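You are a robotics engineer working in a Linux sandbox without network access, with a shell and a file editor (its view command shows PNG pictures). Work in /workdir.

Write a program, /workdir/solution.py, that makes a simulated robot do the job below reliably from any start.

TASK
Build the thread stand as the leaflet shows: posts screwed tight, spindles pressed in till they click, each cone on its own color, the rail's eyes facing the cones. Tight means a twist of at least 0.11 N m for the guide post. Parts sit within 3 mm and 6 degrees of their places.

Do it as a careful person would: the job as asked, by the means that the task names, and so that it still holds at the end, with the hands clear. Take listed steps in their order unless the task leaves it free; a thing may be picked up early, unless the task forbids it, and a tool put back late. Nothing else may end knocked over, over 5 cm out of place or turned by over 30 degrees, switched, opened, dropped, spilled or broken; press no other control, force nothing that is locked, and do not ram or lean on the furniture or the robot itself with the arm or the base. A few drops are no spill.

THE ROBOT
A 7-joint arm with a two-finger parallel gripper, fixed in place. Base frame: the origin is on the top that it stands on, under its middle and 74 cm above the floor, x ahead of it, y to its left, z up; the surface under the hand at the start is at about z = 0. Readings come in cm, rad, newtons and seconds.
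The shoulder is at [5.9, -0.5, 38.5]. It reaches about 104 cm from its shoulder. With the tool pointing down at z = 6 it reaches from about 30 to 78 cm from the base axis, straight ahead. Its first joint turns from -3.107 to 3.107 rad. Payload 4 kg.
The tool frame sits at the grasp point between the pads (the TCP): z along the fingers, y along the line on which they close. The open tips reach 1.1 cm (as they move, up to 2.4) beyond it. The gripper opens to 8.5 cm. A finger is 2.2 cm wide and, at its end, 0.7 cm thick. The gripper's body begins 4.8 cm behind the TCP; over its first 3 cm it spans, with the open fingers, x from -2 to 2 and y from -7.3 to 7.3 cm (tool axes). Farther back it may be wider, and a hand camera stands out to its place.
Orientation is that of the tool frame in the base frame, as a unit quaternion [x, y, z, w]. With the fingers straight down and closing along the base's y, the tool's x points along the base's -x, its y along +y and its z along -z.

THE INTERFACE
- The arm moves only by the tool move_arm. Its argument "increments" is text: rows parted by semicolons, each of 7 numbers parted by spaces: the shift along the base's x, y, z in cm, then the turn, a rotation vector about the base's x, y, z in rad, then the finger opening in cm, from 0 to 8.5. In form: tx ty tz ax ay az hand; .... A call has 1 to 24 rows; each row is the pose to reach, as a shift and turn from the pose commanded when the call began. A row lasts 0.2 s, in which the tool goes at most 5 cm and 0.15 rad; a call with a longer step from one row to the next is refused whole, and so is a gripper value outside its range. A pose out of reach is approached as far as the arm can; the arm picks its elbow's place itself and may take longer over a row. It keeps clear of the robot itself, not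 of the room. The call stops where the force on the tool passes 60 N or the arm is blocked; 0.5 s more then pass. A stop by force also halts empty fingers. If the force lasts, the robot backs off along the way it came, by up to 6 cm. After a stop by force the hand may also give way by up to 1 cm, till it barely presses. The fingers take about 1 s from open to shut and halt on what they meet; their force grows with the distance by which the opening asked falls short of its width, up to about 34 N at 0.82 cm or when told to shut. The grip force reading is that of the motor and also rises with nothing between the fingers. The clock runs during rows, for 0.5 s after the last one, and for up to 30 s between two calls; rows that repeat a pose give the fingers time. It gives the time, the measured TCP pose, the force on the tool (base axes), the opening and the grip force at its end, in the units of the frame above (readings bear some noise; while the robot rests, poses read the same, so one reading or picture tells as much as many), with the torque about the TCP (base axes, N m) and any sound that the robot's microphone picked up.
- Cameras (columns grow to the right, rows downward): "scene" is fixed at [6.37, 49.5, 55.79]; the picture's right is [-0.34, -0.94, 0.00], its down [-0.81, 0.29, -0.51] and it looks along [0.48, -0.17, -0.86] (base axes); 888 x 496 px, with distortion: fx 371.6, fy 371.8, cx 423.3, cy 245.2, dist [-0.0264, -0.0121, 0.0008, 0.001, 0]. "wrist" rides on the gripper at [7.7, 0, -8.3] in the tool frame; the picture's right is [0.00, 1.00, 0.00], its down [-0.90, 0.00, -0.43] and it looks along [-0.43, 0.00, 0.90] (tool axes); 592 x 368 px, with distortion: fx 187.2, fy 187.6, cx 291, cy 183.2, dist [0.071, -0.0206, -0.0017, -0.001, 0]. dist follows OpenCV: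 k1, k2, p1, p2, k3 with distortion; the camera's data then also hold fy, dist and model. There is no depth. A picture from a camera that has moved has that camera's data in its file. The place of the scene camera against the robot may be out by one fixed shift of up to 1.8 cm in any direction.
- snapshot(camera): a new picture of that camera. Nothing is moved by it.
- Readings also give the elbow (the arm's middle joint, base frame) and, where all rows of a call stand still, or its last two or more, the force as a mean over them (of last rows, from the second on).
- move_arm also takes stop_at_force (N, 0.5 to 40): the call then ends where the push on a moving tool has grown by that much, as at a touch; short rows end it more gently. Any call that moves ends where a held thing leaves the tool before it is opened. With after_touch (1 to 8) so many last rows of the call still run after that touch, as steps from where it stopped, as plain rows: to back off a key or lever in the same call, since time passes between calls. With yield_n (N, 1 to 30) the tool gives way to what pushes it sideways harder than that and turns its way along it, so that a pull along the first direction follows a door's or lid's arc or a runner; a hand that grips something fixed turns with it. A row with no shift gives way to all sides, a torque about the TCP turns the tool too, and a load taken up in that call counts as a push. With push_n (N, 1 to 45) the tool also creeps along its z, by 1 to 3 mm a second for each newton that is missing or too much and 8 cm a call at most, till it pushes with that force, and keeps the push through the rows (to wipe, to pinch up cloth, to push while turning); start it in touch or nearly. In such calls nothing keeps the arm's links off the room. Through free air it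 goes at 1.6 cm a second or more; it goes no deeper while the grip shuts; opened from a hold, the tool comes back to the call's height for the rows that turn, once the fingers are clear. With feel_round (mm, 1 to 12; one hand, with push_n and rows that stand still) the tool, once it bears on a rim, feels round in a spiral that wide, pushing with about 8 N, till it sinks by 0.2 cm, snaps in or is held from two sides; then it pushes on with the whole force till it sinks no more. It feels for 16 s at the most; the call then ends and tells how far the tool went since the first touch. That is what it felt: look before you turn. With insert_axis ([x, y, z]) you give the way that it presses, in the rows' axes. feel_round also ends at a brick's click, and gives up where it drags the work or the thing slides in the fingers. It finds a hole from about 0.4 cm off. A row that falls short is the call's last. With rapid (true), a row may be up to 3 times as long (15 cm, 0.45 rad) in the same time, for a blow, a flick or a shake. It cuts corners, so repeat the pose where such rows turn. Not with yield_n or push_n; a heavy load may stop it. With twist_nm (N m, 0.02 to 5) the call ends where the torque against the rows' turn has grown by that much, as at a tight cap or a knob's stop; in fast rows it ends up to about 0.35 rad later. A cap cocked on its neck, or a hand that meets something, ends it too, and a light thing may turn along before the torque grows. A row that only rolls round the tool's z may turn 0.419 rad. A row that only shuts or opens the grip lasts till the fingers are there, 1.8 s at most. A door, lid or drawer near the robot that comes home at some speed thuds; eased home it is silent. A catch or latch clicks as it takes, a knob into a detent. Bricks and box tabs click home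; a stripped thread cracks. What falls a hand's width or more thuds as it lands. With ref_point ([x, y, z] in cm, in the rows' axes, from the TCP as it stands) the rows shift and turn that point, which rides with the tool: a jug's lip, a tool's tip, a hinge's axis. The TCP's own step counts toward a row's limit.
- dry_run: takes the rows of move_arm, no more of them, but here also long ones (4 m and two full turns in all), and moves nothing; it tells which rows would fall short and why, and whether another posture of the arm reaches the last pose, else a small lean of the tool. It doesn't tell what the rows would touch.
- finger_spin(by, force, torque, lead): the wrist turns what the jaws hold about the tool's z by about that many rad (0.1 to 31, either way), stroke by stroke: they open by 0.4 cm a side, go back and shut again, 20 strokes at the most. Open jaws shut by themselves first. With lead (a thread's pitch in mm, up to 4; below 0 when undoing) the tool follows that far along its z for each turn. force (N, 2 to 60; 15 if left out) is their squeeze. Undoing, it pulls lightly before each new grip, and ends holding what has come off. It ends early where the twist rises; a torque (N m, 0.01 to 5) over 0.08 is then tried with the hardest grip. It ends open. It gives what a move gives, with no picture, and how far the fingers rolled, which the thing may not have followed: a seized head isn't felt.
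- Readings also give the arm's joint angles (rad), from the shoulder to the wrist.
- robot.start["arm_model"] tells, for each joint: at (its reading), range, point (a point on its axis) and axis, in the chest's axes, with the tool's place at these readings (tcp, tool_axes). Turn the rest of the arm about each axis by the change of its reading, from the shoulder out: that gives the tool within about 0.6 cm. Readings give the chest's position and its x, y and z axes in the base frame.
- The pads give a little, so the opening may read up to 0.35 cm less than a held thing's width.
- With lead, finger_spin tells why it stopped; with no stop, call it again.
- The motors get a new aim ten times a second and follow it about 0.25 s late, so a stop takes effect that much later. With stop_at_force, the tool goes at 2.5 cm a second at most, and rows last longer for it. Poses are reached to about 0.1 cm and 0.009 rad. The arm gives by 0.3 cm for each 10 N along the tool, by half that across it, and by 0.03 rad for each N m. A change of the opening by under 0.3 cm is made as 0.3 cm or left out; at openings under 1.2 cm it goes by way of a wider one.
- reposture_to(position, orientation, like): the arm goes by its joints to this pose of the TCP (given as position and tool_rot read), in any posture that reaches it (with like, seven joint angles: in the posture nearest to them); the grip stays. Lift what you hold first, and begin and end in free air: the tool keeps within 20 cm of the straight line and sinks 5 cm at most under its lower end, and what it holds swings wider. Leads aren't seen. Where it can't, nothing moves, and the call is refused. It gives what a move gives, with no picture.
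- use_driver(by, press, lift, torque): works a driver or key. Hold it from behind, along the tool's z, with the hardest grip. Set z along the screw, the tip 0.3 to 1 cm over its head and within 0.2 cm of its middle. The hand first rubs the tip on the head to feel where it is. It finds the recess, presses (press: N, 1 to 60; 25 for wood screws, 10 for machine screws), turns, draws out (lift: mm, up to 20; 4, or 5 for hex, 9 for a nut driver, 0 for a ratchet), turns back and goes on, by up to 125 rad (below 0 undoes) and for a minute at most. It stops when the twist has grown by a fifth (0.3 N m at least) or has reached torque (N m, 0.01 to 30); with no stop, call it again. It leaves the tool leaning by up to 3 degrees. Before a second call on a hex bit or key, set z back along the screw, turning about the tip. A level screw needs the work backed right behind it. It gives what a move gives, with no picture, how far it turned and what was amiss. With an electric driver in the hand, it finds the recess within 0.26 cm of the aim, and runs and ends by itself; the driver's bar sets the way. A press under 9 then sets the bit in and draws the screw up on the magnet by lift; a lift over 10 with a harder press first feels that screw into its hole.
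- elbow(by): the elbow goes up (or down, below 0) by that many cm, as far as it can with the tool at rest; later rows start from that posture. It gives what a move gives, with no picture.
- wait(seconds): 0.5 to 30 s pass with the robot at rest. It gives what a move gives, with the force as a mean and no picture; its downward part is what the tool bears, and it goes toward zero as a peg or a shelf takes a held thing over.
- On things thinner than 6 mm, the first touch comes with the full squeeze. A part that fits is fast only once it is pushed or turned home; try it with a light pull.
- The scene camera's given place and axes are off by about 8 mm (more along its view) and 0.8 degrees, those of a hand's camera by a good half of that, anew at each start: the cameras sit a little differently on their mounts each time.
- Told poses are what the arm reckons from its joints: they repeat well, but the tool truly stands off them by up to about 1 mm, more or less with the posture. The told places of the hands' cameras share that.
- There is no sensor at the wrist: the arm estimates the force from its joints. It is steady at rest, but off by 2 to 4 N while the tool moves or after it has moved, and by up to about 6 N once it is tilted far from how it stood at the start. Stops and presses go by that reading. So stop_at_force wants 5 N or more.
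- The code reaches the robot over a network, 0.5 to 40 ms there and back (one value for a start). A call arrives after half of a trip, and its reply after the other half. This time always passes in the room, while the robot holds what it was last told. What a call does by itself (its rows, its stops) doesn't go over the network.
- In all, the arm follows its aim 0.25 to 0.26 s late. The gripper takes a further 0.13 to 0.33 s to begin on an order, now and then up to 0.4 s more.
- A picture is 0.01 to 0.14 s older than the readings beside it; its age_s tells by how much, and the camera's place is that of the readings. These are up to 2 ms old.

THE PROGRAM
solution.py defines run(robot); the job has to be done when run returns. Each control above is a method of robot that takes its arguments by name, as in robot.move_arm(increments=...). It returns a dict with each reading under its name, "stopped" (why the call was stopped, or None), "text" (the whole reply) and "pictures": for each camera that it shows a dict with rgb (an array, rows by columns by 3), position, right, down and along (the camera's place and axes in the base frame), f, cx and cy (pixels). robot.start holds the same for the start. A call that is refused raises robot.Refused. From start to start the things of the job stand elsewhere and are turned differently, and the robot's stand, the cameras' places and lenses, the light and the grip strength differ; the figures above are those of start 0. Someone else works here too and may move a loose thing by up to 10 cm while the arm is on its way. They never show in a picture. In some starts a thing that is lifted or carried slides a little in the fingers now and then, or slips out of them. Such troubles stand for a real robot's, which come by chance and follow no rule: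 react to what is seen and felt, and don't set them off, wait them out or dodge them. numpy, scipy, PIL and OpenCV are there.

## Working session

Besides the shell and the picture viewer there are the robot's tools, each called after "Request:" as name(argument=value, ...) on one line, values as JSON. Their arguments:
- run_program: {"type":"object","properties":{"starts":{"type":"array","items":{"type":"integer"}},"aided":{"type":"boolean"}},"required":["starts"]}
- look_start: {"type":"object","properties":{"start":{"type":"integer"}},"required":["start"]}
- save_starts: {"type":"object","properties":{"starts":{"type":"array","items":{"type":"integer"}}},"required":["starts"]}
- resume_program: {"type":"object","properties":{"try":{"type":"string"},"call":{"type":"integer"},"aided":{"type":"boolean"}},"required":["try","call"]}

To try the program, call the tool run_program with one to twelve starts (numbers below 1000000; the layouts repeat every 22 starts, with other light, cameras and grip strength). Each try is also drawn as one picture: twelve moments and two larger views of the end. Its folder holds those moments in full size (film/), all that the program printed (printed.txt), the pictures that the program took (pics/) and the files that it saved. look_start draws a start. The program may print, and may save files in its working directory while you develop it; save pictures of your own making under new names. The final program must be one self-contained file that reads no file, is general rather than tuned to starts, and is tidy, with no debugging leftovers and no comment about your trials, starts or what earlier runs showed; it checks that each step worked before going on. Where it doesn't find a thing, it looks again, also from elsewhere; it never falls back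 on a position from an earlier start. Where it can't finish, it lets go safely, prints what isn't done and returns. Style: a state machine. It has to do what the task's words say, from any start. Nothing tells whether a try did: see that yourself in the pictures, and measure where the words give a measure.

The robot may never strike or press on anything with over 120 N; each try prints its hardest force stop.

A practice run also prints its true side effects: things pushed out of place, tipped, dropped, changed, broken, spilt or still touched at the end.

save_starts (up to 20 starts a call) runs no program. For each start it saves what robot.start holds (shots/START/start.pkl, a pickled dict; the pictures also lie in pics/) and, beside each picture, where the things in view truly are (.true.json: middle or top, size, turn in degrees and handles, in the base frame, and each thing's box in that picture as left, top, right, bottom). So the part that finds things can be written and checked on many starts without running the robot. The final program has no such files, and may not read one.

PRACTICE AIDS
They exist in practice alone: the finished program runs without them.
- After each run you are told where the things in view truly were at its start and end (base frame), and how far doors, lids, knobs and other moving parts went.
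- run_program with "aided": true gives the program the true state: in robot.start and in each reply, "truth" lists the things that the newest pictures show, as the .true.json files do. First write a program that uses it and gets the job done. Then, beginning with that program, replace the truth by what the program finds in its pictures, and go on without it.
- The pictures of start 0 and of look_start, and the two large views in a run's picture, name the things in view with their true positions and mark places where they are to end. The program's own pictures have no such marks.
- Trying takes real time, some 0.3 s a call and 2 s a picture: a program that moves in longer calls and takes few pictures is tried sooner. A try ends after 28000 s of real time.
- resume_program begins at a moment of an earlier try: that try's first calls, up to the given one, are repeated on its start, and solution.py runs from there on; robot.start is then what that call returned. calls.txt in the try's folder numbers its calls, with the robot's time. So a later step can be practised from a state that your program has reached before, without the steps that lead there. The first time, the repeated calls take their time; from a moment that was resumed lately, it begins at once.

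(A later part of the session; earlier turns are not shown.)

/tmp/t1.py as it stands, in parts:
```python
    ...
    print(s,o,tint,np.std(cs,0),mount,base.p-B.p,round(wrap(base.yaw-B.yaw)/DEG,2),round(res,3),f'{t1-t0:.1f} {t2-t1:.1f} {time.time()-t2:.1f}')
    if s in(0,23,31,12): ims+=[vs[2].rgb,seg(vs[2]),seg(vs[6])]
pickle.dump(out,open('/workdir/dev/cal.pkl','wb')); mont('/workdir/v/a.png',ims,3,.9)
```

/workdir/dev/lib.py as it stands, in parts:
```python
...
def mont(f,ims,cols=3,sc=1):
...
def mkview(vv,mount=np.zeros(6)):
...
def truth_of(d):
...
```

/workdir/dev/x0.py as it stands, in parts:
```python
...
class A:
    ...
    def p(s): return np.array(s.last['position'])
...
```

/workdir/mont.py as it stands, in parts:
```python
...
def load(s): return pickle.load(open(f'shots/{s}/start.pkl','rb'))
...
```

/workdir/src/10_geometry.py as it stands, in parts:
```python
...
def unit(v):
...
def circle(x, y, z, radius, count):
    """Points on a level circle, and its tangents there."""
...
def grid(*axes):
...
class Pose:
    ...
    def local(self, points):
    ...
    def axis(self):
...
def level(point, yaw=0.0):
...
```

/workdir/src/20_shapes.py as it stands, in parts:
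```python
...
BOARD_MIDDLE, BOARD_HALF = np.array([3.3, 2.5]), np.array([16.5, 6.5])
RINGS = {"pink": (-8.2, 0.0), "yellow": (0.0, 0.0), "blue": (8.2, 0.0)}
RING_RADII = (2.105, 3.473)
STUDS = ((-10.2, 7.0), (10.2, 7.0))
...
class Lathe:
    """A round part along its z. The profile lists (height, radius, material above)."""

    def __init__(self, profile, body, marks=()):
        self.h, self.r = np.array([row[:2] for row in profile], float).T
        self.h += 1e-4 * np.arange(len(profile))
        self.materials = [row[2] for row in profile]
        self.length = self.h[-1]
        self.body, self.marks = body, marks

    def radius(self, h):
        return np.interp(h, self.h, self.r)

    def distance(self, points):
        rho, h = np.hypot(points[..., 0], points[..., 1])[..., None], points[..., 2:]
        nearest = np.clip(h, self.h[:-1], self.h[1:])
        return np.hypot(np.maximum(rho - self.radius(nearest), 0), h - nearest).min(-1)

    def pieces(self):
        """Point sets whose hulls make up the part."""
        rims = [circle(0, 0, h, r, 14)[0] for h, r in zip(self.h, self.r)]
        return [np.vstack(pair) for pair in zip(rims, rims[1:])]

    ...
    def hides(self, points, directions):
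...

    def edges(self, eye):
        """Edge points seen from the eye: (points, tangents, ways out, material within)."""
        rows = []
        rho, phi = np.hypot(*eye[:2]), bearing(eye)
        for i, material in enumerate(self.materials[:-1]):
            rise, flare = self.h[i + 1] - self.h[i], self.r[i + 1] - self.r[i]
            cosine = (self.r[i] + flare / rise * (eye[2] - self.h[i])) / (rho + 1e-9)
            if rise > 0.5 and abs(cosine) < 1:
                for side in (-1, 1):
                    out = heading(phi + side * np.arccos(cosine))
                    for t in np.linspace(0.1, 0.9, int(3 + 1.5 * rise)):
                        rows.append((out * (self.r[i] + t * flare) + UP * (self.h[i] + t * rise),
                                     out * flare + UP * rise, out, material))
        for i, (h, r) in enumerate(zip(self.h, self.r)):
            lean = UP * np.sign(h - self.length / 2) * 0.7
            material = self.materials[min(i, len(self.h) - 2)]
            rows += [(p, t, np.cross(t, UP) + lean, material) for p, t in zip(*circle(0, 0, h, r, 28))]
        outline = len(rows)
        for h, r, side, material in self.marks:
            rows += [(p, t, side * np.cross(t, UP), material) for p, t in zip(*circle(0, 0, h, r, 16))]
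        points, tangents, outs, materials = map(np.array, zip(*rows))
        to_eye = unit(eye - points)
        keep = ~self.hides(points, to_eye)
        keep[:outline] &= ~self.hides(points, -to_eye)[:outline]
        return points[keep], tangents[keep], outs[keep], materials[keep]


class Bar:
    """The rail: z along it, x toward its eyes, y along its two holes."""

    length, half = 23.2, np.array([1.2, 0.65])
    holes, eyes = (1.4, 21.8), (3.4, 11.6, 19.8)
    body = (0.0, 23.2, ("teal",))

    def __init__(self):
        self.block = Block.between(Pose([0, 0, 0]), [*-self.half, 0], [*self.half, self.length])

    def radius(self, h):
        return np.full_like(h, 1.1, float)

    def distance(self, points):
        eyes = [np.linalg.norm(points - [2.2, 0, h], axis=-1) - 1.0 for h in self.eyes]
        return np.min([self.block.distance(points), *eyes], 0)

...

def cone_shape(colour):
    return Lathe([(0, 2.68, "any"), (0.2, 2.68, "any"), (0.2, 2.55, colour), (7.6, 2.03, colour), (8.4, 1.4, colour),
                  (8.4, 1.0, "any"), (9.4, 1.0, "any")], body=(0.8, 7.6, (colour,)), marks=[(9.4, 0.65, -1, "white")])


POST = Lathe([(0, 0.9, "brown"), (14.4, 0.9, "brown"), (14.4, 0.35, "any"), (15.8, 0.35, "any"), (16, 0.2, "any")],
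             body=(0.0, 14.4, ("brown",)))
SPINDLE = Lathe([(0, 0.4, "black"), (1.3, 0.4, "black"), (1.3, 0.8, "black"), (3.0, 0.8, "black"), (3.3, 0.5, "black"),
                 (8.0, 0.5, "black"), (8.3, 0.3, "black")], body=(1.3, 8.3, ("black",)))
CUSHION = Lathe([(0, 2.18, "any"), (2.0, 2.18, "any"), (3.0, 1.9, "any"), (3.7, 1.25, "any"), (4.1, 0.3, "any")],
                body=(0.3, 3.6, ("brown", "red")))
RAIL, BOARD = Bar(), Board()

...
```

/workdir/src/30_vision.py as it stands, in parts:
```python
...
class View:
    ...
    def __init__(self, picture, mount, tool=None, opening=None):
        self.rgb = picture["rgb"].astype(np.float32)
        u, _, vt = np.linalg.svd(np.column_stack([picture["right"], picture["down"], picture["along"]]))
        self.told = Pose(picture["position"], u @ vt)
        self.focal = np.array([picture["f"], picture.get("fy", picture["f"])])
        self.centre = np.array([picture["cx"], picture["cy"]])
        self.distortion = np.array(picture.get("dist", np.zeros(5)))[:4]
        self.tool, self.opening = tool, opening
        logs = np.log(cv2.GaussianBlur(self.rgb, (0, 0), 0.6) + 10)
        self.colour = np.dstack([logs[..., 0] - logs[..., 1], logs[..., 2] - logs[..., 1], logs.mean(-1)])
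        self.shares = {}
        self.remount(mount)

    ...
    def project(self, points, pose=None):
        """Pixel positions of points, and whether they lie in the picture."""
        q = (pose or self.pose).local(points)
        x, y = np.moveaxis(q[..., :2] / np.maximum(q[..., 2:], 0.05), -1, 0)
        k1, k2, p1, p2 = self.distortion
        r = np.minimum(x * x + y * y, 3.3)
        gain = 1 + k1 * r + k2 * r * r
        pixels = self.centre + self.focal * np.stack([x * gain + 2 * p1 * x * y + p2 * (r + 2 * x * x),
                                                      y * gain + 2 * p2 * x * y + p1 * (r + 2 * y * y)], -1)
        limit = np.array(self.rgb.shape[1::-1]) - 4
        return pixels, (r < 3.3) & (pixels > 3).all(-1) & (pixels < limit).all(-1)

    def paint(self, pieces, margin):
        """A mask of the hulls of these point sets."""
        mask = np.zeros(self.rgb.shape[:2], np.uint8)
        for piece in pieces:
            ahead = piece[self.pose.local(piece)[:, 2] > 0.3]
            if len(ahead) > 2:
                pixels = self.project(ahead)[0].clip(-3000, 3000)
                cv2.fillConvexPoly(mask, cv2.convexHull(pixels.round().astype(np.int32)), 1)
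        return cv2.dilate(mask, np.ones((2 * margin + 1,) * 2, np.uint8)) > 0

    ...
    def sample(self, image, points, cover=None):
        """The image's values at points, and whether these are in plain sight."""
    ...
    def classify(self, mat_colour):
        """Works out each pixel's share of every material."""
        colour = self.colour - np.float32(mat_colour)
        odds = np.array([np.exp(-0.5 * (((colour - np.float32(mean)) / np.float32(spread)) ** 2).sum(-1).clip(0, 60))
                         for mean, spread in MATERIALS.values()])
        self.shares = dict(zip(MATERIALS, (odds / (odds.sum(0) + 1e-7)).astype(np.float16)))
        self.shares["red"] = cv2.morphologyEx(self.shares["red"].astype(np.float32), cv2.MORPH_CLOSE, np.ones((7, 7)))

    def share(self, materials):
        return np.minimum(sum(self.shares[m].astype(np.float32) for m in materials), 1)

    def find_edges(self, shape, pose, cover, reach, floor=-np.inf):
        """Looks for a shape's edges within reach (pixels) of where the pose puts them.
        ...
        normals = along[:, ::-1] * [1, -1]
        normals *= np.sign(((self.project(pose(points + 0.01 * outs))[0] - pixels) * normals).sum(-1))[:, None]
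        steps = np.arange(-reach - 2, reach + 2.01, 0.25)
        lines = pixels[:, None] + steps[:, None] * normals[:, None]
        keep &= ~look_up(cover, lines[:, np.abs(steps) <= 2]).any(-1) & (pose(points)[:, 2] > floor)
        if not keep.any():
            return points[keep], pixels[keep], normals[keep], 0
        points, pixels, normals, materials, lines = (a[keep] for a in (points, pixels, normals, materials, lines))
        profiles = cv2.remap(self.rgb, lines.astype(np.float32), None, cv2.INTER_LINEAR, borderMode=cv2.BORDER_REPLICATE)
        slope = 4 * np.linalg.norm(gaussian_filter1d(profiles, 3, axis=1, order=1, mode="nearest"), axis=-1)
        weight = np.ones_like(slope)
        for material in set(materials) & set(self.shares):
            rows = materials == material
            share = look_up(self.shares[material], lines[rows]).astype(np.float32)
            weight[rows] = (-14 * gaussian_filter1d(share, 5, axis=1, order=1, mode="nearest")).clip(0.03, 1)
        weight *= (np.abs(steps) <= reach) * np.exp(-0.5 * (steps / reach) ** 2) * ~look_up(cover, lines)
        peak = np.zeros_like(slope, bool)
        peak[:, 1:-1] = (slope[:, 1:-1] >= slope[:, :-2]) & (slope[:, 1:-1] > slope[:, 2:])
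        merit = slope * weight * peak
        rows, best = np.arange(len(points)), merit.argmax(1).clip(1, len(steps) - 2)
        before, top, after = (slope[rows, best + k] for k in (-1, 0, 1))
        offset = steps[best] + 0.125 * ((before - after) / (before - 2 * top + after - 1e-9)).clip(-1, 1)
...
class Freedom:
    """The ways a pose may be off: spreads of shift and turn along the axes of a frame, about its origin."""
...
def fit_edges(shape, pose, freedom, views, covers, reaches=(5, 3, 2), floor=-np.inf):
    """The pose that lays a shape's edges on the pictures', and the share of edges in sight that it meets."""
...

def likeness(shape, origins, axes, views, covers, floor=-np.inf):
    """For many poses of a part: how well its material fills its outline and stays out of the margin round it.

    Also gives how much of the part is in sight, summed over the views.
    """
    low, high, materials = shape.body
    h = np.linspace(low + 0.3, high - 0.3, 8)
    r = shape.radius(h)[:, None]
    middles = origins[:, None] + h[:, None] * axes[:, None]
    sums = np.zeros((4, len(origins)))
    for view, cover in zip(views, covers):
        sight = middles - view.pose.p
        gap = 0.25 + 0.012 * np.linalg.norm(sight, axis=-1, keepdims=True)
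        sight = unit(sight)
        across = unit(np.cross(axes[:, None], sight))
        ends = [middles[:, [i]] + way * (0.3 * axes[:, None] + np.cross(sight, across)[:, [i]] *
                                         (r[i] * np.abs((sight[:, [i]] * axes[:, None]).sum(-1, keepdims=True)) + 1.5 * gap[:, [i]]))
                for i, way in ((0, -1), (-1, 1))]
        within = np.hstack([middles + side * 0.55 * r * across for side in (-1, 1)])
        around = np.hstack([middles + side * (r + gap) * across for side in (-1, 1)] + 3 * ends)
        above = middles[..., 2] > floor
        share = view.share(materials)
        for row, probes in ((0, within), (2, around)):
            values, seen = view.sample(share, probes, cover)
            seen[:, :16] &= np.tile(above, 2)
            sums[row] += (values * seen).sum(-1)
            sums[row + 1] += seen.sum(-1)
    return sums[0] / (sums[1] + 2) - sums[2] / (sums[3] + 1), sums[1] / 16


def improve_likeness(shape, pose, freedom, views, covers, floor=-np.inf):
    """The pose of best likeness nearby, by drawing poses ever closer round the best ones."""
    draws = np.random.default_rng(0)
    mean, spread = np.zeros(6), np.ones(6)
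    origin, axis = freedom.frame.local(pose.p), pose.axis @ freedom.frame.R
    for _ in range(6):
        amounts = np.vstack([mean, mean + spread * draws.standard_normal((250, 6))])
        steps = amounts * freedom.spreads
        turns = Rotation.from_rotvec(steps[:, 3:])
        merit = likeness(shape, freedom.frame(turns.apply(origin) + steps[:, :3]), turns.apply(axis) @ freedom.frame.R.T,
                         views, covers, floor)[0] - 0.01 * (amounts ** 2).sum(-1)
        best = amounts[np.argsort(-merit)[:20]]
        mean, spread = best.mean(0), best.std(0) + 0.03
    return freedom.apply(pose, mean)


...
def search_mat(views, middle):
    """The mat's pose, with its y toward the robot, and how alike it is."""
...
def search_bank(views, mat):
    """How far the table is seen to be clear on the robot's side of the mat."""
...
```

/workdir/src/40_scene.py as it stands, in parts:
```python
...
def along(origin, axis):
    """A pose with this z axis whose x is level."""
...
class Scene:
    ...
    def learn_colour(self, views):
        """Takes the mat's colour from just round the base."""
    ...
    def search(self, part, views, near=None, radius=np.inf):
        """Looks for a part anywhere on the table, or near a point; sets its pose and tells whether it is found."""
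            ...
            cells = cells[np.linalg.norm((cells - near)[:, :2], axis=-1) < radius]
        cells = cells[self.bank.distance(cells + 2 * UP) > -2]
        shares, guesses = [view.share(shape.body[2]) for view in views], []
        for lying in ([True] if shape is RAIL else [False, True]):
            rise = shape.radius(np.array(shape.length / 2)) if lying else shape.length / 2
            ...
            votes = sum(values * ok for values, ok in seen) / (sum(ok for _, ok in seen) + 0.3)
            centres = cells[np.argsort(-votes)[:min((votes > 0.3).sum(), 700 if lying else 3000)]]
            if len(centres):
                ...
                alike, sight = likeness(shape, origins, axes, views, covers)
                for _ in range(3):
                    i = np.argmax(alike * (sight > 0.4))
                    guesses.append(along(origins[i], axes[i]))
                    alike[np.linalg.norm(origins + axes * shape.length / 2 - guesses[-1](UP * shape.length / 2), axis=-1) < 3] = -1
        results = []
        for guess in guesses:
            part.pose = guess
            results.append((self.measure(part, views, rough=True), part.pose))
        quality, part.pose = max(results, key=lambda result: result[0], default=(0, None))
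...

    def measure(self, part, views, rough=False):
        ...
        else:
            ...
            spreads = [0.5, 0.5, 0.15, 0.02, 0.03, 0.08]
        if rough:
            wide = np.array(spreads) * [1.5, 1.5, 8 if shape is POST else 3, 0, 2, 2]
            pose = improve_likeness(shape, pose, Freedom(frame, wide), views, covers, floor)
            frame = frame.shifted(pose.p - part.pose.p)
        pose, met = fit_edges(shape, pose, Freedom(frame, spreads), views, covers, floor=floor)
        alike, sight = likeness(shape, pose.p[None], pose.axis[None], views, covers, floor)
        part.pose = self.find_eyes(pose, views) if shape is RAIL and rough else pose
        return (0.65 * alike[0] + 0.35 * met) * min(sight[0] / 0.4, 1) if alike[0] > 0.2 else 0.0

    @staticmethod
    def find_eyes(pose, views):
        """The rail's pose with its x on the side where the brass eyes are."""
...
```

```bash
cd /workdir; python3 - <<'E'
s=open('src/30_vision.py').read()
a=s.index("        profiles = cv2.remap("); b=s.index("        weight = np.ones_like(slope)")
s=s[:a]+'''        profiles = cv2.remap(self.light, lines.astype(np.float32), None, cv2.INTER_LINEAR, borderMode=cv2.BORDER_REPLICATE)
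        slope = np.linalg.norm(gaussian_filter1d(profiles, 3, axis=1, order=1, mode="nearest"), axis=-1)
        slope *= 460 / (profiles.mean((1, 2))[:, None] + 0.01) ** 0.55
'''+s[b:]
s=s.replace('''        self.rgb = picture["rgb"].astype(np.float32)
''','''        rgb = picture["rgb"].astype(np.float32)
        self.light, self.size = (rgb / 255) ** 2.2, np.array(rgb.shape[1::-1])
''')
s=s.replace("cv2.GaussianBlur(self.rgb,","cv2.GaussianBlur(rgb,")
s=s.replace('''        limit = np.array(self.rgb.shape[1::-1]) - 4
        return pixels, (r < 3.3) & (pixels > 3).all(-1) & (pixels < limit).all(-1)''','''        return pixels, (r < 3.3) & ((pixels > 3) & (pixels < self.size - 4)).all(-1)''')
s=s.replace("np.zeros(self.rgb.shape[:2], np.uint8)","np.zeros(self.size[::-1], np.uint8)")
s=s.replace('''(odds / (odds.sum(0) + 1e-7)).astype(np.float16)))''','''odds / (odds.sum(0) + 1e-7)))''')
s=s.replace('''self.shares["red"].astype(np.float32), cv2''','''self.shares["red"], cv2''')
s=s.replace('''        return np.minimum(sum(self.shares[m].astype(np.float32) for m in materials), 1)''','''        return np.minimum(sum(self.shares[m] for m in materials), 1)''')
s=s.replace("lines[rows]).astype(np.float32)","lines[rows])")
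s=s.replace('''def improve_likeness(''','''def surface_match(shape, pose, views, covers, floor=-np.inf):
    """How well each visible patch of a round part shows its own material."""
    total = count = 0.0
    for view, cover in zip(views, covers):
        points, materials = shape.patches(pose.local(view.pose.p))
        for material in set(materials):
            share = 1 - view.share(shape.body[2]) if material == "any" else view.shares[material]
            own = pose(points[materials == material])
            values, seen = view.sample(share, own[own[:, 2] > floor], cover)
            total, count = total + values[seen].sum(), count + seen.sum()
    return total / (count + 1)


def improve_likeness(''')
open('src/30_vision.py','w').write(s)
s=open('src/20_shapes.py').read()
s=s.replace('''    def edges(self, eye):
        """Edge points seen''','''    def patches(self, eye):
        """Surface points that face the eye, and their materials."""
        h, r = np.r_[0, self.h, self.length], np.r_[0, self.r, 0]
        points, materials = [], []
        for i, material in enumerate([self.materials[0], *self.materials]):
            steps = int(np.ceil(np.hypot(h[i + 1] - h[i], r[i + 1] - r[i]) / 0.8))
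            for t in (np.arange(steps) + 0.5) / steps:
                radius = r[i] + t * (r[i + 1] - r[i])
                rim, tangents = circle(0, 0, h[i] + t * (h[i + 1] - h[i]), radius, int(4 + 6 * radius))
                normals = unit(np.cross(tangents, UP) * (h[i + 1] - h[i]) - UP * (r[i + 1] - r[i]))
                points += list(rim[(normals * unit(eye - rim)).sum(-1) > 0.35])
                materials += [material] * (len(points) - len(materials))
        points, materials = np.array(points), np.array(materials)
        keep = ~self.hides(points, unit(eye - points))
        return points[keep], materials[keep]

    def edges(self, eye):
        """Edge points seen''')
a=s.index("def cone_shape"); b=s.index("RAIL, BOARD")
s=s[:a]+'''def cone_shape(colour):
    return Lathe([(0, 2.66, "any"), (0.2, 2.66, "any"), (0.2, 2.58, colour), (7.9, 2.05, colour), (8.4, 1.4, colour),
                  (8.4, 1.0, "any"), (9.4, 1.0, "any")], body=(0.8, 7.9, (colour,)), marks=[(9.4, 0.6, -1, "any")])


POST = Lathe([(0, 0.9, "brown"), (14.5, 0.9, "brown"), (14.5, 0.35, "any"), (15.8, 0.35, "any"), (16, 0.2, "any")],
             body=(0.0, 14.5, ("brown",)))
SPINDLE = Lathe([(0, 0.4, "black"), (1.3, 0.4, "black"), (1.3, 0.8, "black"), (3.15, 0.8, "black"), (3.4, 0.5, "black"),
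                 (8.05, 0.5, "black"), (8.3, 0.3, "black")], body=(1.3, 8.3, ("black",)))
CUSHION = Lathe([(0, 2.18, "brown"), (2.0, 2.18, "red"), (3.0, 2.0, "red"), (3.7, 1.35, "red"), (4.1, 0.3, "red")],
                body=(0.3, 3.6, ("brown", "red")))
'''+s[b:]
open('src/20_shapes.py','w').write(s)
s=open('src/40_scene.py').read()
s=s.replace('''                for _ in range(3):
                    i = np.argmax(alike * (sight > 0.4))
                    guesses.append(along(origins[i], axes[i]))
                    alike[np.linalg.norm(origins + axes * shape.length / 2 - guesses[-1](UP * shape.length / 2), axis=-1) < 3] = -1
        results = []
        for guess in guesses:
            part.pose = guess
''','''                alike, middles = alike * (sight > 0.4), origins + axes * shape.length / 2
                for _ in range(4):
                    i = np.argmax(alike)
                    guesses.append((alike[i], along(origins[i], axes[i])))
                    alike[(np.linalg.norm(middles - middles[i], axis=-1) < 3) & (axes @ axes[i] > 0.5)] = -1
        results = []
        for _, part.pose in [guess for guess in guesses if guess[0] > max(g[0] for g in guesses) - 0.25]:
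''')
s=s.replace('''        return (0.65 * alike[0] + 0.35 * met) * min(sight[0] / 0.4, 1) if alike[0] > 0.2 else 0.0''','''        surface = alike[0] if shape is RAIL else surface_match(shape, pose, views, covers, floor)
        return (alike[0] + met + surface) / 3 * min(sight[0] / 0.4, 1) if alike[0] > 0.2 else 0.0''')
open('src/40_scene.py','w').write(s)
E
sed -i 's/vs\[2\].rgb/vs[2].light**.4545*255/' /tmp/t1.py; export OMP_NUM_THREADS=1; python3 /tmp/t1.py | cut -d']' -f4- ; python3 /tmp/t3.py | grep -v -- '-1.0)' ;python3 /tmp/t2.py | grep -v mat
```

```text
 [ 0.033  0.06   0.212 -0.     0.007  0.002] [-0.186 -0.128 -0.154] 0.49 0.216 1.5 0.9 1.1
 [-0.077 -0.243 -0.815 -0.004 -0.008 -0.   ] [-0.01  -0.045 -0.065] 0.25 0.156 1.7 0.8 1.0
 [ 0.128 -0.191 -0.066  0.     0.006  0.004] [-0.088 -0.109 -0.08 ] 0.46 0.215 1.6 0.8 1.1
 [ 0.02  -0.431  0.329 -0.006 -0.001 -0.003] [ 0.05  -0.015 -0.018] -0.44 0.18 1.6 0.8 1.0
 [ 0.022 -0.066 -0.27  -0.008 -0.008 -0.002] [ 0.157 -0.038 -0.014] 0.17 0.198 1.6 0.9 1.1
 [ 0.168 -0.044 -0.178 -0.001  0.     0.002] [ 0.191 -0.018 -0.032] 0.44 0.192 1.7 0.8 1.0
 [-0.231  0.184  0.007 -0.003  0.    -0.001] [-0.097 -0.013  0.002] -0.35 0.174 1.7 0.9 1.0
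 [ 0.153  0.665  0.588 -0.006  0.005 -0.004] [ 0.18   0.013 -0.151] 0.08 0.188 1.6 0.8 1.1
 [-0.113 -0.633 -0.246 -0.006 -0.001  0.007] [-0.059  0.006 -0.058] 0.29 0.169 1.7 0.9 1.1
 [ 0.201  0.133 -0.385 -0.001  0.003 -0.   ] [-0.125  0.053 -0.066] 0.06 0.19 1.7 0.8 1.0
 [ 0.178  0.243  0.034 -0.006  0.005  0.012] [-0.038 -0.033 -0.06 ] -0.05 0.192 1.7 0.8 1.1
 [-0.014  0.257 -0.248  0.004  0.007  0.005] [ 0.095 -0.031 -0.031] 0.27 0.168 1.6 0.8 1.0
pindle (3.2, 0.8) 2414 dr,dh [-0.    0.06] mad 0.16
pindle (8.1, 0.5) 2483 dr,dh [-0.  0.] mad 0.14
pindle (8.3, 0.3) 929 dr,dh [ 0.01 -0.03] mad 0.31
e post (14.5, 0.9) 1119 dr,dh [-0.01  0.04] mad 0.19
e post (15.8, 0.35) 449 dr,dh [-0.13  0.2 ] mad 0.88
g cone (0.0, 2.66) 1381 dr,dh [-0.06 -0.08] mad 0.87
g cone (0.2, 2.66) 598 dr,dh [-0.01 -0.04] mad 0.55
g cone (7.9, 2.05) 866 dr,dh [-0.02  0.12] mad 0.2
g cone (9.4, 0.6) 1003 dr,dh [ 0.01 -0.01] mad 0.16
g cone (9.4, 1.0) 164 dr,dh [-0.04 -0.02] mad 0.42
ushion (0.0, 2.18) 435 dr,dh [0.02 0.05] mad 0.18
ushion (2.0, 2.18) 167 dr,dh [0.01 0.1 ] mad 0.4
ushion (3.0, 2.0) 320 dr,dh [0.09 0.01] mad 0.41
   pink 0.90 [-2 0 -1] 0|yell 0.94 [-2 0 -2] 1|blue 0.95 [-3 0 -1] 1|rail 0.92 [-2 0 -2] 0|guid 0.87 [-1 -2 -6] 0|guid 0.83 [-1 0 -6] 0|spin 0.81 [-2 0 -2] 0|spin 0.78 [-1 0 -2] 0|spin 0.79 [-1 1 -2] 1|pinc 0.84 [-1 -1 0] 0 8s
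   pink 0.73 [-8 7 -3] 5|yell 0.95 [0 -1 0] 0|blue 0.92 [0 -1 -1] 0|rail 0.89 [0 -1 -1] 0|guid 0.88 [0 -2 0] 0|guid 0.88 [2 -3 -5] 0|spin 0.82 [0 -1 -1] 0|spin 0.72 [0 -1 -1] 0|spin 0.79 [0 -1 -1] 0|pinc 0.89 [0 -1 1] 0 9s
   pink 0.91 [0 -2 -1] 1|yell 0.93 [-1 -2 -1] 1|blue 0.94 [-1 -2 -1] 0|rail 0.95 [-1 -1 -2] 0|guid 0.85 [1 -3 -5] 1|guid 0.87 [-1 -1 -3] 0|spin 0.85 [-1 -1 -1] 1|spin 0.80 [-1 -1 -2] 0|spin 0.85 [-2 -1 -2] 0|pinc 0.81 [-2 -1 -1] 7 8s
   pink 0.94 [1 0 0] 1|yell 0.93 [0 0 0] 0|blue 0.91 [1 0 0] 1|rail 0.90 [0 0 -1] -0|guid 0.87 [3 -2 -8] 1|guid 0.88 [1 1 5] 1|spin 0.80 [1 0 0] 0|spin 0.76 [1 0 0] 1|spin 0.85 [1 0 0] 1|pinc 0.88 [1 0 0] 0 7s
   pink 0.93 [2 0 0] 0|yell 0.89 [1 0 1] 0|blue 0.91 [2 -1 0] 0|rail 0.90 [2 -1 -1] -0|guid 0.85 [3 -3 -4] 0|guid 0.85 [1 -1 6] 1|spin 0.75 [1 -1 0] 0|spin 0.76 [1 -1 0] 1|spin 0.76 [2 -1 0] 1|pinc 0.84 [1 -1 1] 0 7s
   pink 0.93 [2 0 -1] 1|yell 0.94 [1 0 0] 1|blue 0.93 [2 0 -1] 1|rail 0.95 [1 -1 -1] 0|guid 0.84 [2 -1 -2] 0|guid 0.87 [3 -2 -8] 2|spin 0.82 [2 -1 -1] 0|spin 0.73 [2 -1 -1] 0|spin 0.80 [2 -1 -1] 0|pinc 0.86 [-1 0 -4] 0 8s
   pink 0.94 [-1 1 0] 1|yell 0.90 [-1 0 0] 0|blue 0.91 [-1 0 0] 0|rail 0.94 [-1 1 -1] 0|guid 0.85 [-1 1 -2] 0|guid 0.87 [2 0 -8] 1|spin 0.76 [0 0 0] 0|spin 0.75 [0 1 0] 0|spin 0.80 [0 0 0] 1|pinc 0.83 [-2 2 -1] 6 10s
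   pink 0.93 [1 0 -2] 0|yell 0.95 [1 0 -1] 0|blue 0.93 [2 1 -2] 0|rail 0.86 [2 1 -1] 0|guid 0.88 [3 -1 -1] 0|guid 0.87 [3 -1 -1] 1|spin 0.82 [2 0 -1] 1|spin 0.76 [2 0 -2] 0|spin 0.80 [2 0 -2] 0|pinc 0.84 [2 0 -1] 0 7s
   pink 0.59 [-16 14 -2] 3|yell 0.92 [0 0 2] 0|blue 0.93 [-1 0 -1] 0|rail 0.89 [0 1 -2] -0|guid 0.85 [0 0 -2] 1|guid 0.88 [1 -1 -4] 0|spin 0.84 [-1 0 -1] 0|spin 0.76 [0 1 0] 1|spin 0.82 [0 1 -1] 0|pinc 0.89 [0 0 1] 0 8s
   pink 0.94 [-1 1 -1] 1|yell 0.94 [-1 1 -1] 0|blue 0.92 [-2 1 0] 0|rail 0.88 [-1 1 -1] 0|guid 0.88 [-1 2 1] 1|guid 0.88 [0 1 -1] 1|spin 0.75 [-1 1 -1] 0|spin 0.74 [-1 2 -1] 2|spin 0.78 [-1 2 0] 1|pinc 0.82 [-1 0 1] 0 8s
   pink 0.92 [0 0 0] 0|yell 0.94 [0 0 0] 0|blue 0.89 [-1 0 1] 1|rail 0.93 [-1 0 -1] 0|guid 0.87 [1 -1 -1] 0|guid 0.91 [0 0 -1] 0|spin 0.83 [0 0 -1] 1|spin 0.82 [0 0 -2] 0|spin 0.81 [0 0 -2] 0|pinc 0.82 [-1 0 0] 0 7s
   pink 0.92 [0 0 0] 1|yell 0.95 [1 0 0] 0|blue 0.75 [-3 5 -1] 10|rail 0.89 [1 0 -1] 0|guid 0.84 [1 -1 -4] 1|guid 0.89 [1 0 -2] 0|spin 0.78 [1 0 0] 0|spin 0.74 [1 0 -1] 0|spin 0.82 [0 0 -1] 0|pinc 0.88 [0 0 2] 0 8s
```

```bash
cd /workdir; sed -i 's/RING_RADII = (2.105, 3.473)/RING_RADII = (2.1, 3.5)/' src/20_shapes.py; cat >> dev/lib.py <<'E'
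def rgb(v): return v.light**(1/2.2)*255
def overlay(v,shape,pose,sc=4,pad=14,cover=None,floor=-9):
    pts=shape.edges(pose.local(v.pose.p))[0]; px,ok=v.project(pose(pts))
    if ok.sum()<3: return np.zeros((8,8,3))
    lo=np.maximum(px[ok].min(0)-pad,0).astype(int); hi=(px[ok].max(0)+pad).astype(int)
    im=cv2.resize(rgb(v)[lo[1]:hi[1],lo[0]:hi[0]],None,fx=sc,fy=sc,interpolation=cv2.INTER_CUBIC).clip(0,255).astype(np.uint8)
    for q in px[ok]: cv2.circle(im,tuple(((q-lo+.5)*sc).astype(int)),1,(0,255,0),-1)
    for q in v.find_edges(shape,pose,v.hand if cover is None else cover,2,floor)[1]: cv2.circle(im,tuple(((q-lo+.5)*sc).astype(int)),1,(255,0,0),-1)
    return im
def load_scene(s):
    from d0 import DS
    cal=pickle.load(open('/workdir/dev/cal.pkl','rb')); d=DS[s]
    S=Scene(); S.mount=cal[s][0]; S.base=level(cal[s][1],cal[s][2]); vs=[mkview(v,S.mount) for v in d['views']]
    S.learn_colour(vs[:3]); [S.classify(v) for v in vs]
    S.mat,a=search_mat(vs[:4],S.base(np.r_[BOARD_MIDDLE,0])); S.bank=search_bank(vs,S.mat)
    return S,vs,truth_of(d)
E
export OMP_NUM_THREADS=1; python3 /tmp/t1.py | cut -d']' -f5- ; cat > /tmp/t4.py <<'E'
exec(open('/workdir/dev/lib.py').read())
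ims=[]
S,vs,T=load_scene(23); p=S.cones['pink']; S.search(p,vs[:4]); print(p.pose.p,p.pose.axis); ims+=[overlay(v,p.shape,p.pose) for v in vs[1:4]]
S,vs,T=load_scene(8); p=S.posts[0]; S.search(p,vs[:4]); print(p.pose.p,p.pose.axis); ims+=[overlay(v,p.shape,p.pose,3) for v in vs[0:3]]
mont('v/a.png',ims,3)
E
python3 /tmp/t4.py
```

```text
 [-0.185 -0.13  -0.161] 0.5 0.181 1.5 0.9 1.0
 [-0.01  -0.046 -0.062] 0.26 0.13 1.5 0.8 1.0
 [-0.087 -0.111 -0.083] 0.46 0.2 1.5 0.8 1.0
 [ 0.049 -0.015 -0.015] -0.44 0.146 1.4 0.8 0.9
 [ 0.157 -0.037 -0.019] 0.17 0.182 1.5 0.8 1.0
 [ 0.189 -0.019 -0.033] 0.43 0.165 1.4 0.8 0.9
 [-0.097 -0.014  0.   ] -0.34 0.136 1.4 0.8 0.9
 [ 0.179  0.013 -0.15 ] 0.08 0.165 1.4 0.8 1.0
 [-0.058  0.005 -0.064] 0.28 0.154 1.4 0.8 1.0
 [-0.125  0.051 -0.067] 0.07 0.165 1.4 0.8 0.9
 [-0.039 -0.032 -0.061] -0.04 0.162 1.4 0.8 0.9
 [ 0.096 -0.032 -0.035] 0.26 0.132 1.5 0.8 0.9
[ 3.67  74.914  2.932] [-0.7    0.703 -0.128]
[60.517 24.433  0.5  ] [ 0.008 -0.007  1.   ]
```

View /workdir/v/a.png

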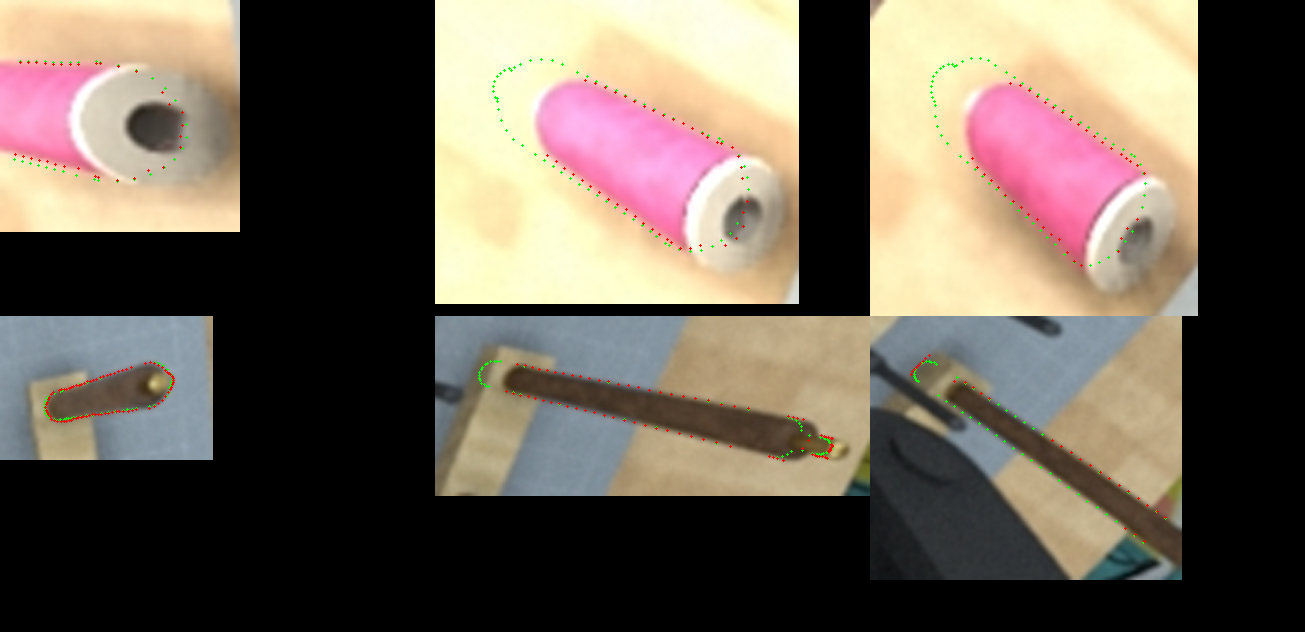

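```bash
cd /workdir; python3 - <<'E'
s=open('src/30_vision.py').read()
a=s.index("def likeness"); b=s.index("def improve_likeness")
s=s[:a]+'''def likeness(shape, origins, axes, views, covers, floor=-np.inf):
    """For many poses of a part: how well each patch shows its material, less what shows of it where it should not.

    Also gives how much of the part is in sight, summed over the views.
    """
    origins, axes = np.float32(origins)[:, None], np.float32(axes)[:, None]
    h, r, turn, out, rise, area = np.float32(shape.patches.T)
    low, high = shape.body
    stations = np.float32(np.r_[np.linspace(low + 0.3, high - 0.3, 6), low, high])
    widths = np.float32(shape.radius(np.clip(stations, low + 0.01, high - 0.01)))[:, None]
    hit, weight, stray, margin, sight = np.zeros((5, len(origins)))
    for view, cover in zip(views, covers):
        eye, own = np.float32(view.pose.p), view.share(shape.colours)
        across = unit(np.cross(axes, eye - origins))
        radial = np.cos(turn)[:, None] * np.cross(across, axes) + np.sin(turn)[:, None] * across
        points = origins + h[:, None] * axes + r[:, None] * radial
        facing = ((out[:, None] * radial + rise[:, None] * axes) * unit(eye - points)).sum(-1)
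        facing = area * (facing - 0.15).clip(0) * (points[..., 2] > floor)
        facing /= facing.sum(-1, keepdims=True) + 1e-6
        for material in set(shape.patch_materials):
            which = shape.patch_materials == material
            values, seen = view.sample(own if material == "any" else view.shares[material], points[:, which], cover)
            seen = seen * facing[:, which]
            if material == "any":
                stray, margin = stray + (values * seen).sum(-1), margin + seen.sum(-1)
            else:
                hit, weight = hit + (values * seen).sum(-1), weight + seen.sum(-1)
        middles = origins + stations[:, None] * axes
        gaps = 0.2 + 0.01 * np.linalg.norm(eye - middles, axis=-1, keepdims=True)
        to_eye = unit(eye - middles)
        beyond = np.cross(across, to_eye) * (widths * np.abs((to_eye * axes).sum(-1, keepdims=True)) + gaps)
        ends = (middles + beyond * np.float32([[0]] * 6 + [[1], [-1]]))[:, 6:]
        sides = [(middles + side * (widths + gaps) * across)[:, :6] for side in (-1, 1)]
        values, seen = view.sample(own, np.hstack([*sides, ends]), cover)
        seen = seen * np.r_[[0.05] * 12, 0.2, 0.2] * (middles[:, [*range(6), *range(8)], 2] > floor)
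        stray, margin = stray + (values * seen).sum(-1), margin + seen.sum(-1)
    return hit / (weight + 0.1) - stray / (margin + 0.05), weight


'''+s[b:]
s=s.replace("hit, weight, stray, margin, sight = np.zeros((5,","hit, weight, stray, margin = np.zeros((4,")
s=s.replace('''        q = (pose or self.pose).local(points)
''','''        q = (pose or self.pose).local(points).astype(points.dtype)
''')
open('src/30_vision.py','w').write(s)
s=open('src/20_shapes.py').read()
a=s.index("    def patches(self, eye)"); b=s.index("    def edges(self, eye):\n        \"\"\"Edge points")
s=s[:a]+s[b:]
s=s.replace('''    """A round part along its z. The profile lists (height, radius, material above)."""

    def __init__(self, profile, body, marks=()):''','''    """A round part along its z.

    The profile lists (height, radius, material above); body is the span of heights in the part's own colours;
    marks are circles that show on it: (height, radius, way out as radial and axial, material within).
    """

    def __init__(self, profile, body, marks=()):''')
s=s.replace('''        self.body, self.marks = body, marks
''','''        self.body, self.marks = body, marks
        self.colours = sorted(set(self.materials) - {"any"})
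        h, r, rows = np.r_[0, self.h, self.length], np.r_[0, self.r, 0], []
        for i, material in enumerate([self.materials[0], *self.materials]):
            rise, flare = h[i + 1] - h[i], r[i + 1] - r[i]
            width = np.hypot(rise, flare)
            turns = np.array([-50, 0, 50] if rise > 2 * abs(flare) else [-135, -45, 45, 135]) * DEG
            steps = min(int(np.ceil(width / 0.9)), 10)
            for t, turn in grid((np.arange(steps) + 0.5) / steps, turns):
                radius = r[i] + t * flare
                rows.append(((h[i] + t * rise, radius, turn, rise / width, -flare / width,
                              radius * width / steps * (turns[1] - turns[0])), material))
        self.patches, self.patch_materials = map(np.array, zip(*rows))
''')
s=s.replace('''        for h, r, side, material in self.marks:
            rows += [(p, t, side * np.cross(t, UP), material) for p, t in zip(*circle(0, 0, h, r, 16))]''','''        for h, r, radial, axial, material in self.marks:
            rows += [(p, t, radial * np.cross(t, UP) + axial * UP, material) for p, t in zip(*circle(0, 0, h, r, 20))]''')
s=s.replace('''class Bar:
    """The rail: z along it, x toward its eyes, y along its two holes."""

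    length, half = 23.2, np.array([1.2, 0.65])
    holes, eyes = (1.4, 21.8), (3.4, 11.6, 19.8)
    body = (0.0, 23.2, ("teal",))

    def __init__(self):
''','''class Bar(Lathe):
    """The rail: z along it, x toward its eyes, y along its two holes. Its colour is judged on the rod within it."""

    half, holes, eyes = np.array([1.2, 0.65]), (1.4, 21.8), (3.4, 11.6, 19.8)

    def __init__(self):
        super().__init__([(0, 0.6, "teal"), (23.2, 0.6, "teal")], body=(0, 23.2))
''')
s=s.replace("return np.full_like(h, 1.1, float)","return np.full_like(h, self.half[0], float)")
a=s.index("def cone_shape"); b=s.index("RAIL, BOARD")
s=s[:a]+'''def cone_shape(colour):
    return Lathe([(0, 2.64, "any"), (0.2, 2.64, "any"), (0.2, 2.58, colour), (8.0, 2.04, colour), (8.4, 1.4, colour),
                  (8.4, 1.0, "any"), (9.4, 1.0, "any")], body=(0.2, 8.0),
                 marks=[(9.4, 0.6, -1, 0, "any"), (0, 1.05, -1, 0, "any"), (0.3, 2.58, 0.3, -1, colour)])


POST = Lathe([(0, 0.9, "brown"), (14.5, 0.9, "brown"), (14.5, 0.35, "any"), (15.8, 0.35, "any"), (16, 0.2, "any")],
             body=(0, 14.5))
SPINDLE = Lathe([(0, 0.4, "black"), (1.3, 0.4, "black"), (1.3, 0.8, "black"), (3.2, 0.8, "black"), (3.4, 0.5, "black"),
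                 (8.05, 0.5, "black"), (8.3, 0.3, "black")], body=(0, 8.3))
CUSHION = Lathe([(0, 2.19, "brown"), (2.0, 2.19, "red"), (3.0, 2.05, "red"), (3.7, 1.4, "red"), (4.1, 0.3, "red")],
                body=(0, 3.2))
'''+s[b:]
open('src/20_shapes.py','w').write(s)
s=open('src/40_scene.py').read()
s=s.replace("shape.body[2]","shape.colours").replace("700 if lying","400 if lying")
a=s.index("        if rough:"); b=s.index("    @staticmethod")
s=s[:a]+'''        if rough:
            wide = Freedom(frame, np.array(spreads) * [1.5, 1.5, 8 if shape is POST else 3, 0, 2, 2])
            pose = improve_likeness(shape, pose, wide, views, covers, floor)
            pose = fit_edges(shape, pose, wide, views, covers, (9, 6, 4), floor)[0]
        pose, met = fit_edges(shape, pose, Freedom(frame, spreads), views, covers, floor=floor)
        alike, sight = likeness(shape, pose.p[None], pose.axis[None], views, covers, floor)
        part.pose = self.find_eyes(pose, views) if shape is RAIL and rough else pose
        return (2 * alike[0] + met) / 3 * min(sight[0] / 0.3, 1) if alike[0] > 0.2 else 0.0

'''+s[b:]
open('src/40_scene.py','w').write(s)
E
export OMP_NUM_THREADS=1; python3 /tmp/t2.py | grep -v mat
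```

```text
   pink 0.81 [-3 -1 6] 3|yell 0.86 [-2 0 -2] 1|blue 0.86 [-3 1 -1] 2|rail 0.93 [-2 0 -2] -0|guid 0.81 [0 -2 -9] 1|guid 0.79 [-1 0 -6] 0|spin 0.72 [-1 0 -2] 0|spin 0.65 [-2 0 -3] 0|spin 0.69 [-1 0 -2] 1|pinc 0.78 [-1 -1 0] 0 15s
   pink 0.88 [0 -1 0] 2|yell 0.86 [0 -1 0] 0|blue 0.83 [0 -2 3] 2|rail 0.89 [0 -1 -1] -0|guid 0.80 [2 -2 -5] 1|guid 0.85 [0 -2 0] 0|spin 0.72 [0 -1 -1] 0|spin 0.62 [0 -1 -1] 0|spin 0.70 [0 -2 -1] 0|pinc 0.83 [0 -1 0] 0 16s
   pink 0.85 [0 -2 -1] 1|yell 0.86 [-1 -2 0] 1|blue 0.84 [-1 -2 0] 1|rail 0.95 [-1 -1 -2] 0|guid 0.77 [-1 0 -3] 1|guid 0.79 [-4 2 -2] 2|spin 0.76 [-1 -1 -1] 1|spin 0.70 [-1 -1 -2] 0|spin 0.71 [-2 -1 -2] 0|pinc 0.67 [-2 -1 -1] 6 17s
   pink 0.84 [0 0 2] 2|yell 0.83 [0 0 0] 0|blue 0.81 [0 -1 4] 4|rail 0.91 [0 0 -1] -0|guid 0.84 [3 -2 -8] 1|guid 0.79 [1 1 -4] 0|spin 0.74 [1 0 0] 0|spin 0.64 [1 0 0] 1|spin 0.72 [1 0 0] 0|pinc 0.82 [1 0 0] 0 16s
   pink 0.85 [1 0 0] 1|yell 0.82 [1 0 3] 3|blue 0.83 [2 -1 0] 0|rail 0.90 [2 0 -1] -0|guid 0.75 [-2 3 0] 1|guid 0.76 [1 -1 -5] 0|spin 0.63 [1 -1 0] 0|spin 0.59 [1 -1 0] 1|spin 0.69 [2 0 0] 1|pinc 0.77 [1 0 0] 0 15s
   pink 0.87 [1 0 0] 1|yell 0.84 [1 0 0] 1|blue 0.88 [2 1 6] 0|rail 0.95 [2 -1 -1] 0|guid 0.82 [3 -2 -3] 1|guid 0.85 [2 -1 0] 0|spin 0.75 [2 -1 -1] 0|spin 0.66 [2 -1 -1] 0|spin 0.75 [2 -1 -1] 0|pinc 0.85 [0 0 -4] 0 15s
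   pink 0.88 [-1 1 0] 2|yell 0.86 [-1 0 0] 1|blue 0.81 [-1 0 3] 2|rail 0.94 [-1 1 -1] 0|guid 0.73 [1 0 1] 1|guid 0.83 [-1 1 -2] 0|spin 0.67 [0 1 0] 0|spin 0.66 [0 0 -1] 0|spin 0.72 [0 0 -1] 1|pinc 0.69 [-2 2 -1] 4 17s
   pink 0.84 [2 0 -2] 1|yell 0.84 [0 0 -1] 1|blue 0.82 [2 1 -2] 1|rail 0.86 [2 1 -2] 0|guid 0.75 [3 -1 -5] 1|guid 0.80 [2 0 -4] 2|spin 0.67 [2 0 -2] 1|spin 0.67 [2 0 -2] 0|spin 0.69 [2 0 -2] 0|pinc 0.76 [2 0 -2] 0 16s
   pink 0.86 [-1 0 0] 2|yell 0.85 [0 0 2] 0|blue 0.82 [-1 -1 3] 3|rail 0.89 [0 1 -2] 0|guid 0.79 [0 0 -2] 0|guid 0.82 [-1 1 -4] 1|spin 0.79 [-1 0 -1] 0|spin 0.62 [0 1 -1] 0|spin 0.73 [0 1 -1] 0|pinc 0.80 [0 0 0] 0 16s
   pink 0.85 [-1 2 0] 2|yell 0.81 [-1 1 2] 1|blue 0.81 [-2 1 0] 0|rail 0.88 [-1 1 -1] -0|guid 0.81 [-1 2 -1] 1|guid 0.75 [-1 2 -4] 0|spin 0.63 [-1 1 -1] 0|spin 0.62 [-1 2 -1] 1|spin 0.71 [-1 2 0] 0|pinc 0.73 [-1 -1 0] 0 18s
   pink 0.81 [0 0 0] 0|yell 0.86 [0 0 1] 1|blue 0.83 [-2 0 3] 3|rail 0.93 [-1 0 -1] 0|guid 0.80 [2 -2 -5] 0|guid 0.78 [1 0 -4] 0|spin 0.71 [0 0 -2] 0|spin 0.69 [0 0 -1] 0|spin 0.68 [0 0 -2] 0|pinc 0.80 [-1 0 0] 0 15s
   pink 0.85 [0 0 2] 4|yell 0.84 [1 0 0] 0|blue 0.83 [0 0 0] 2|rail 0.89 [1 0 -1] 0|guid 0.84 [0 0 0] 1|guid 0.83 [1 0 -2] 0|spin 0.69 [1 0 0] 0|spin 0.61 [0 0 -1] 0|spin 0.74 [1 0 -1] 0|pinc 0.82 [0 0 1] 0 13s
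```

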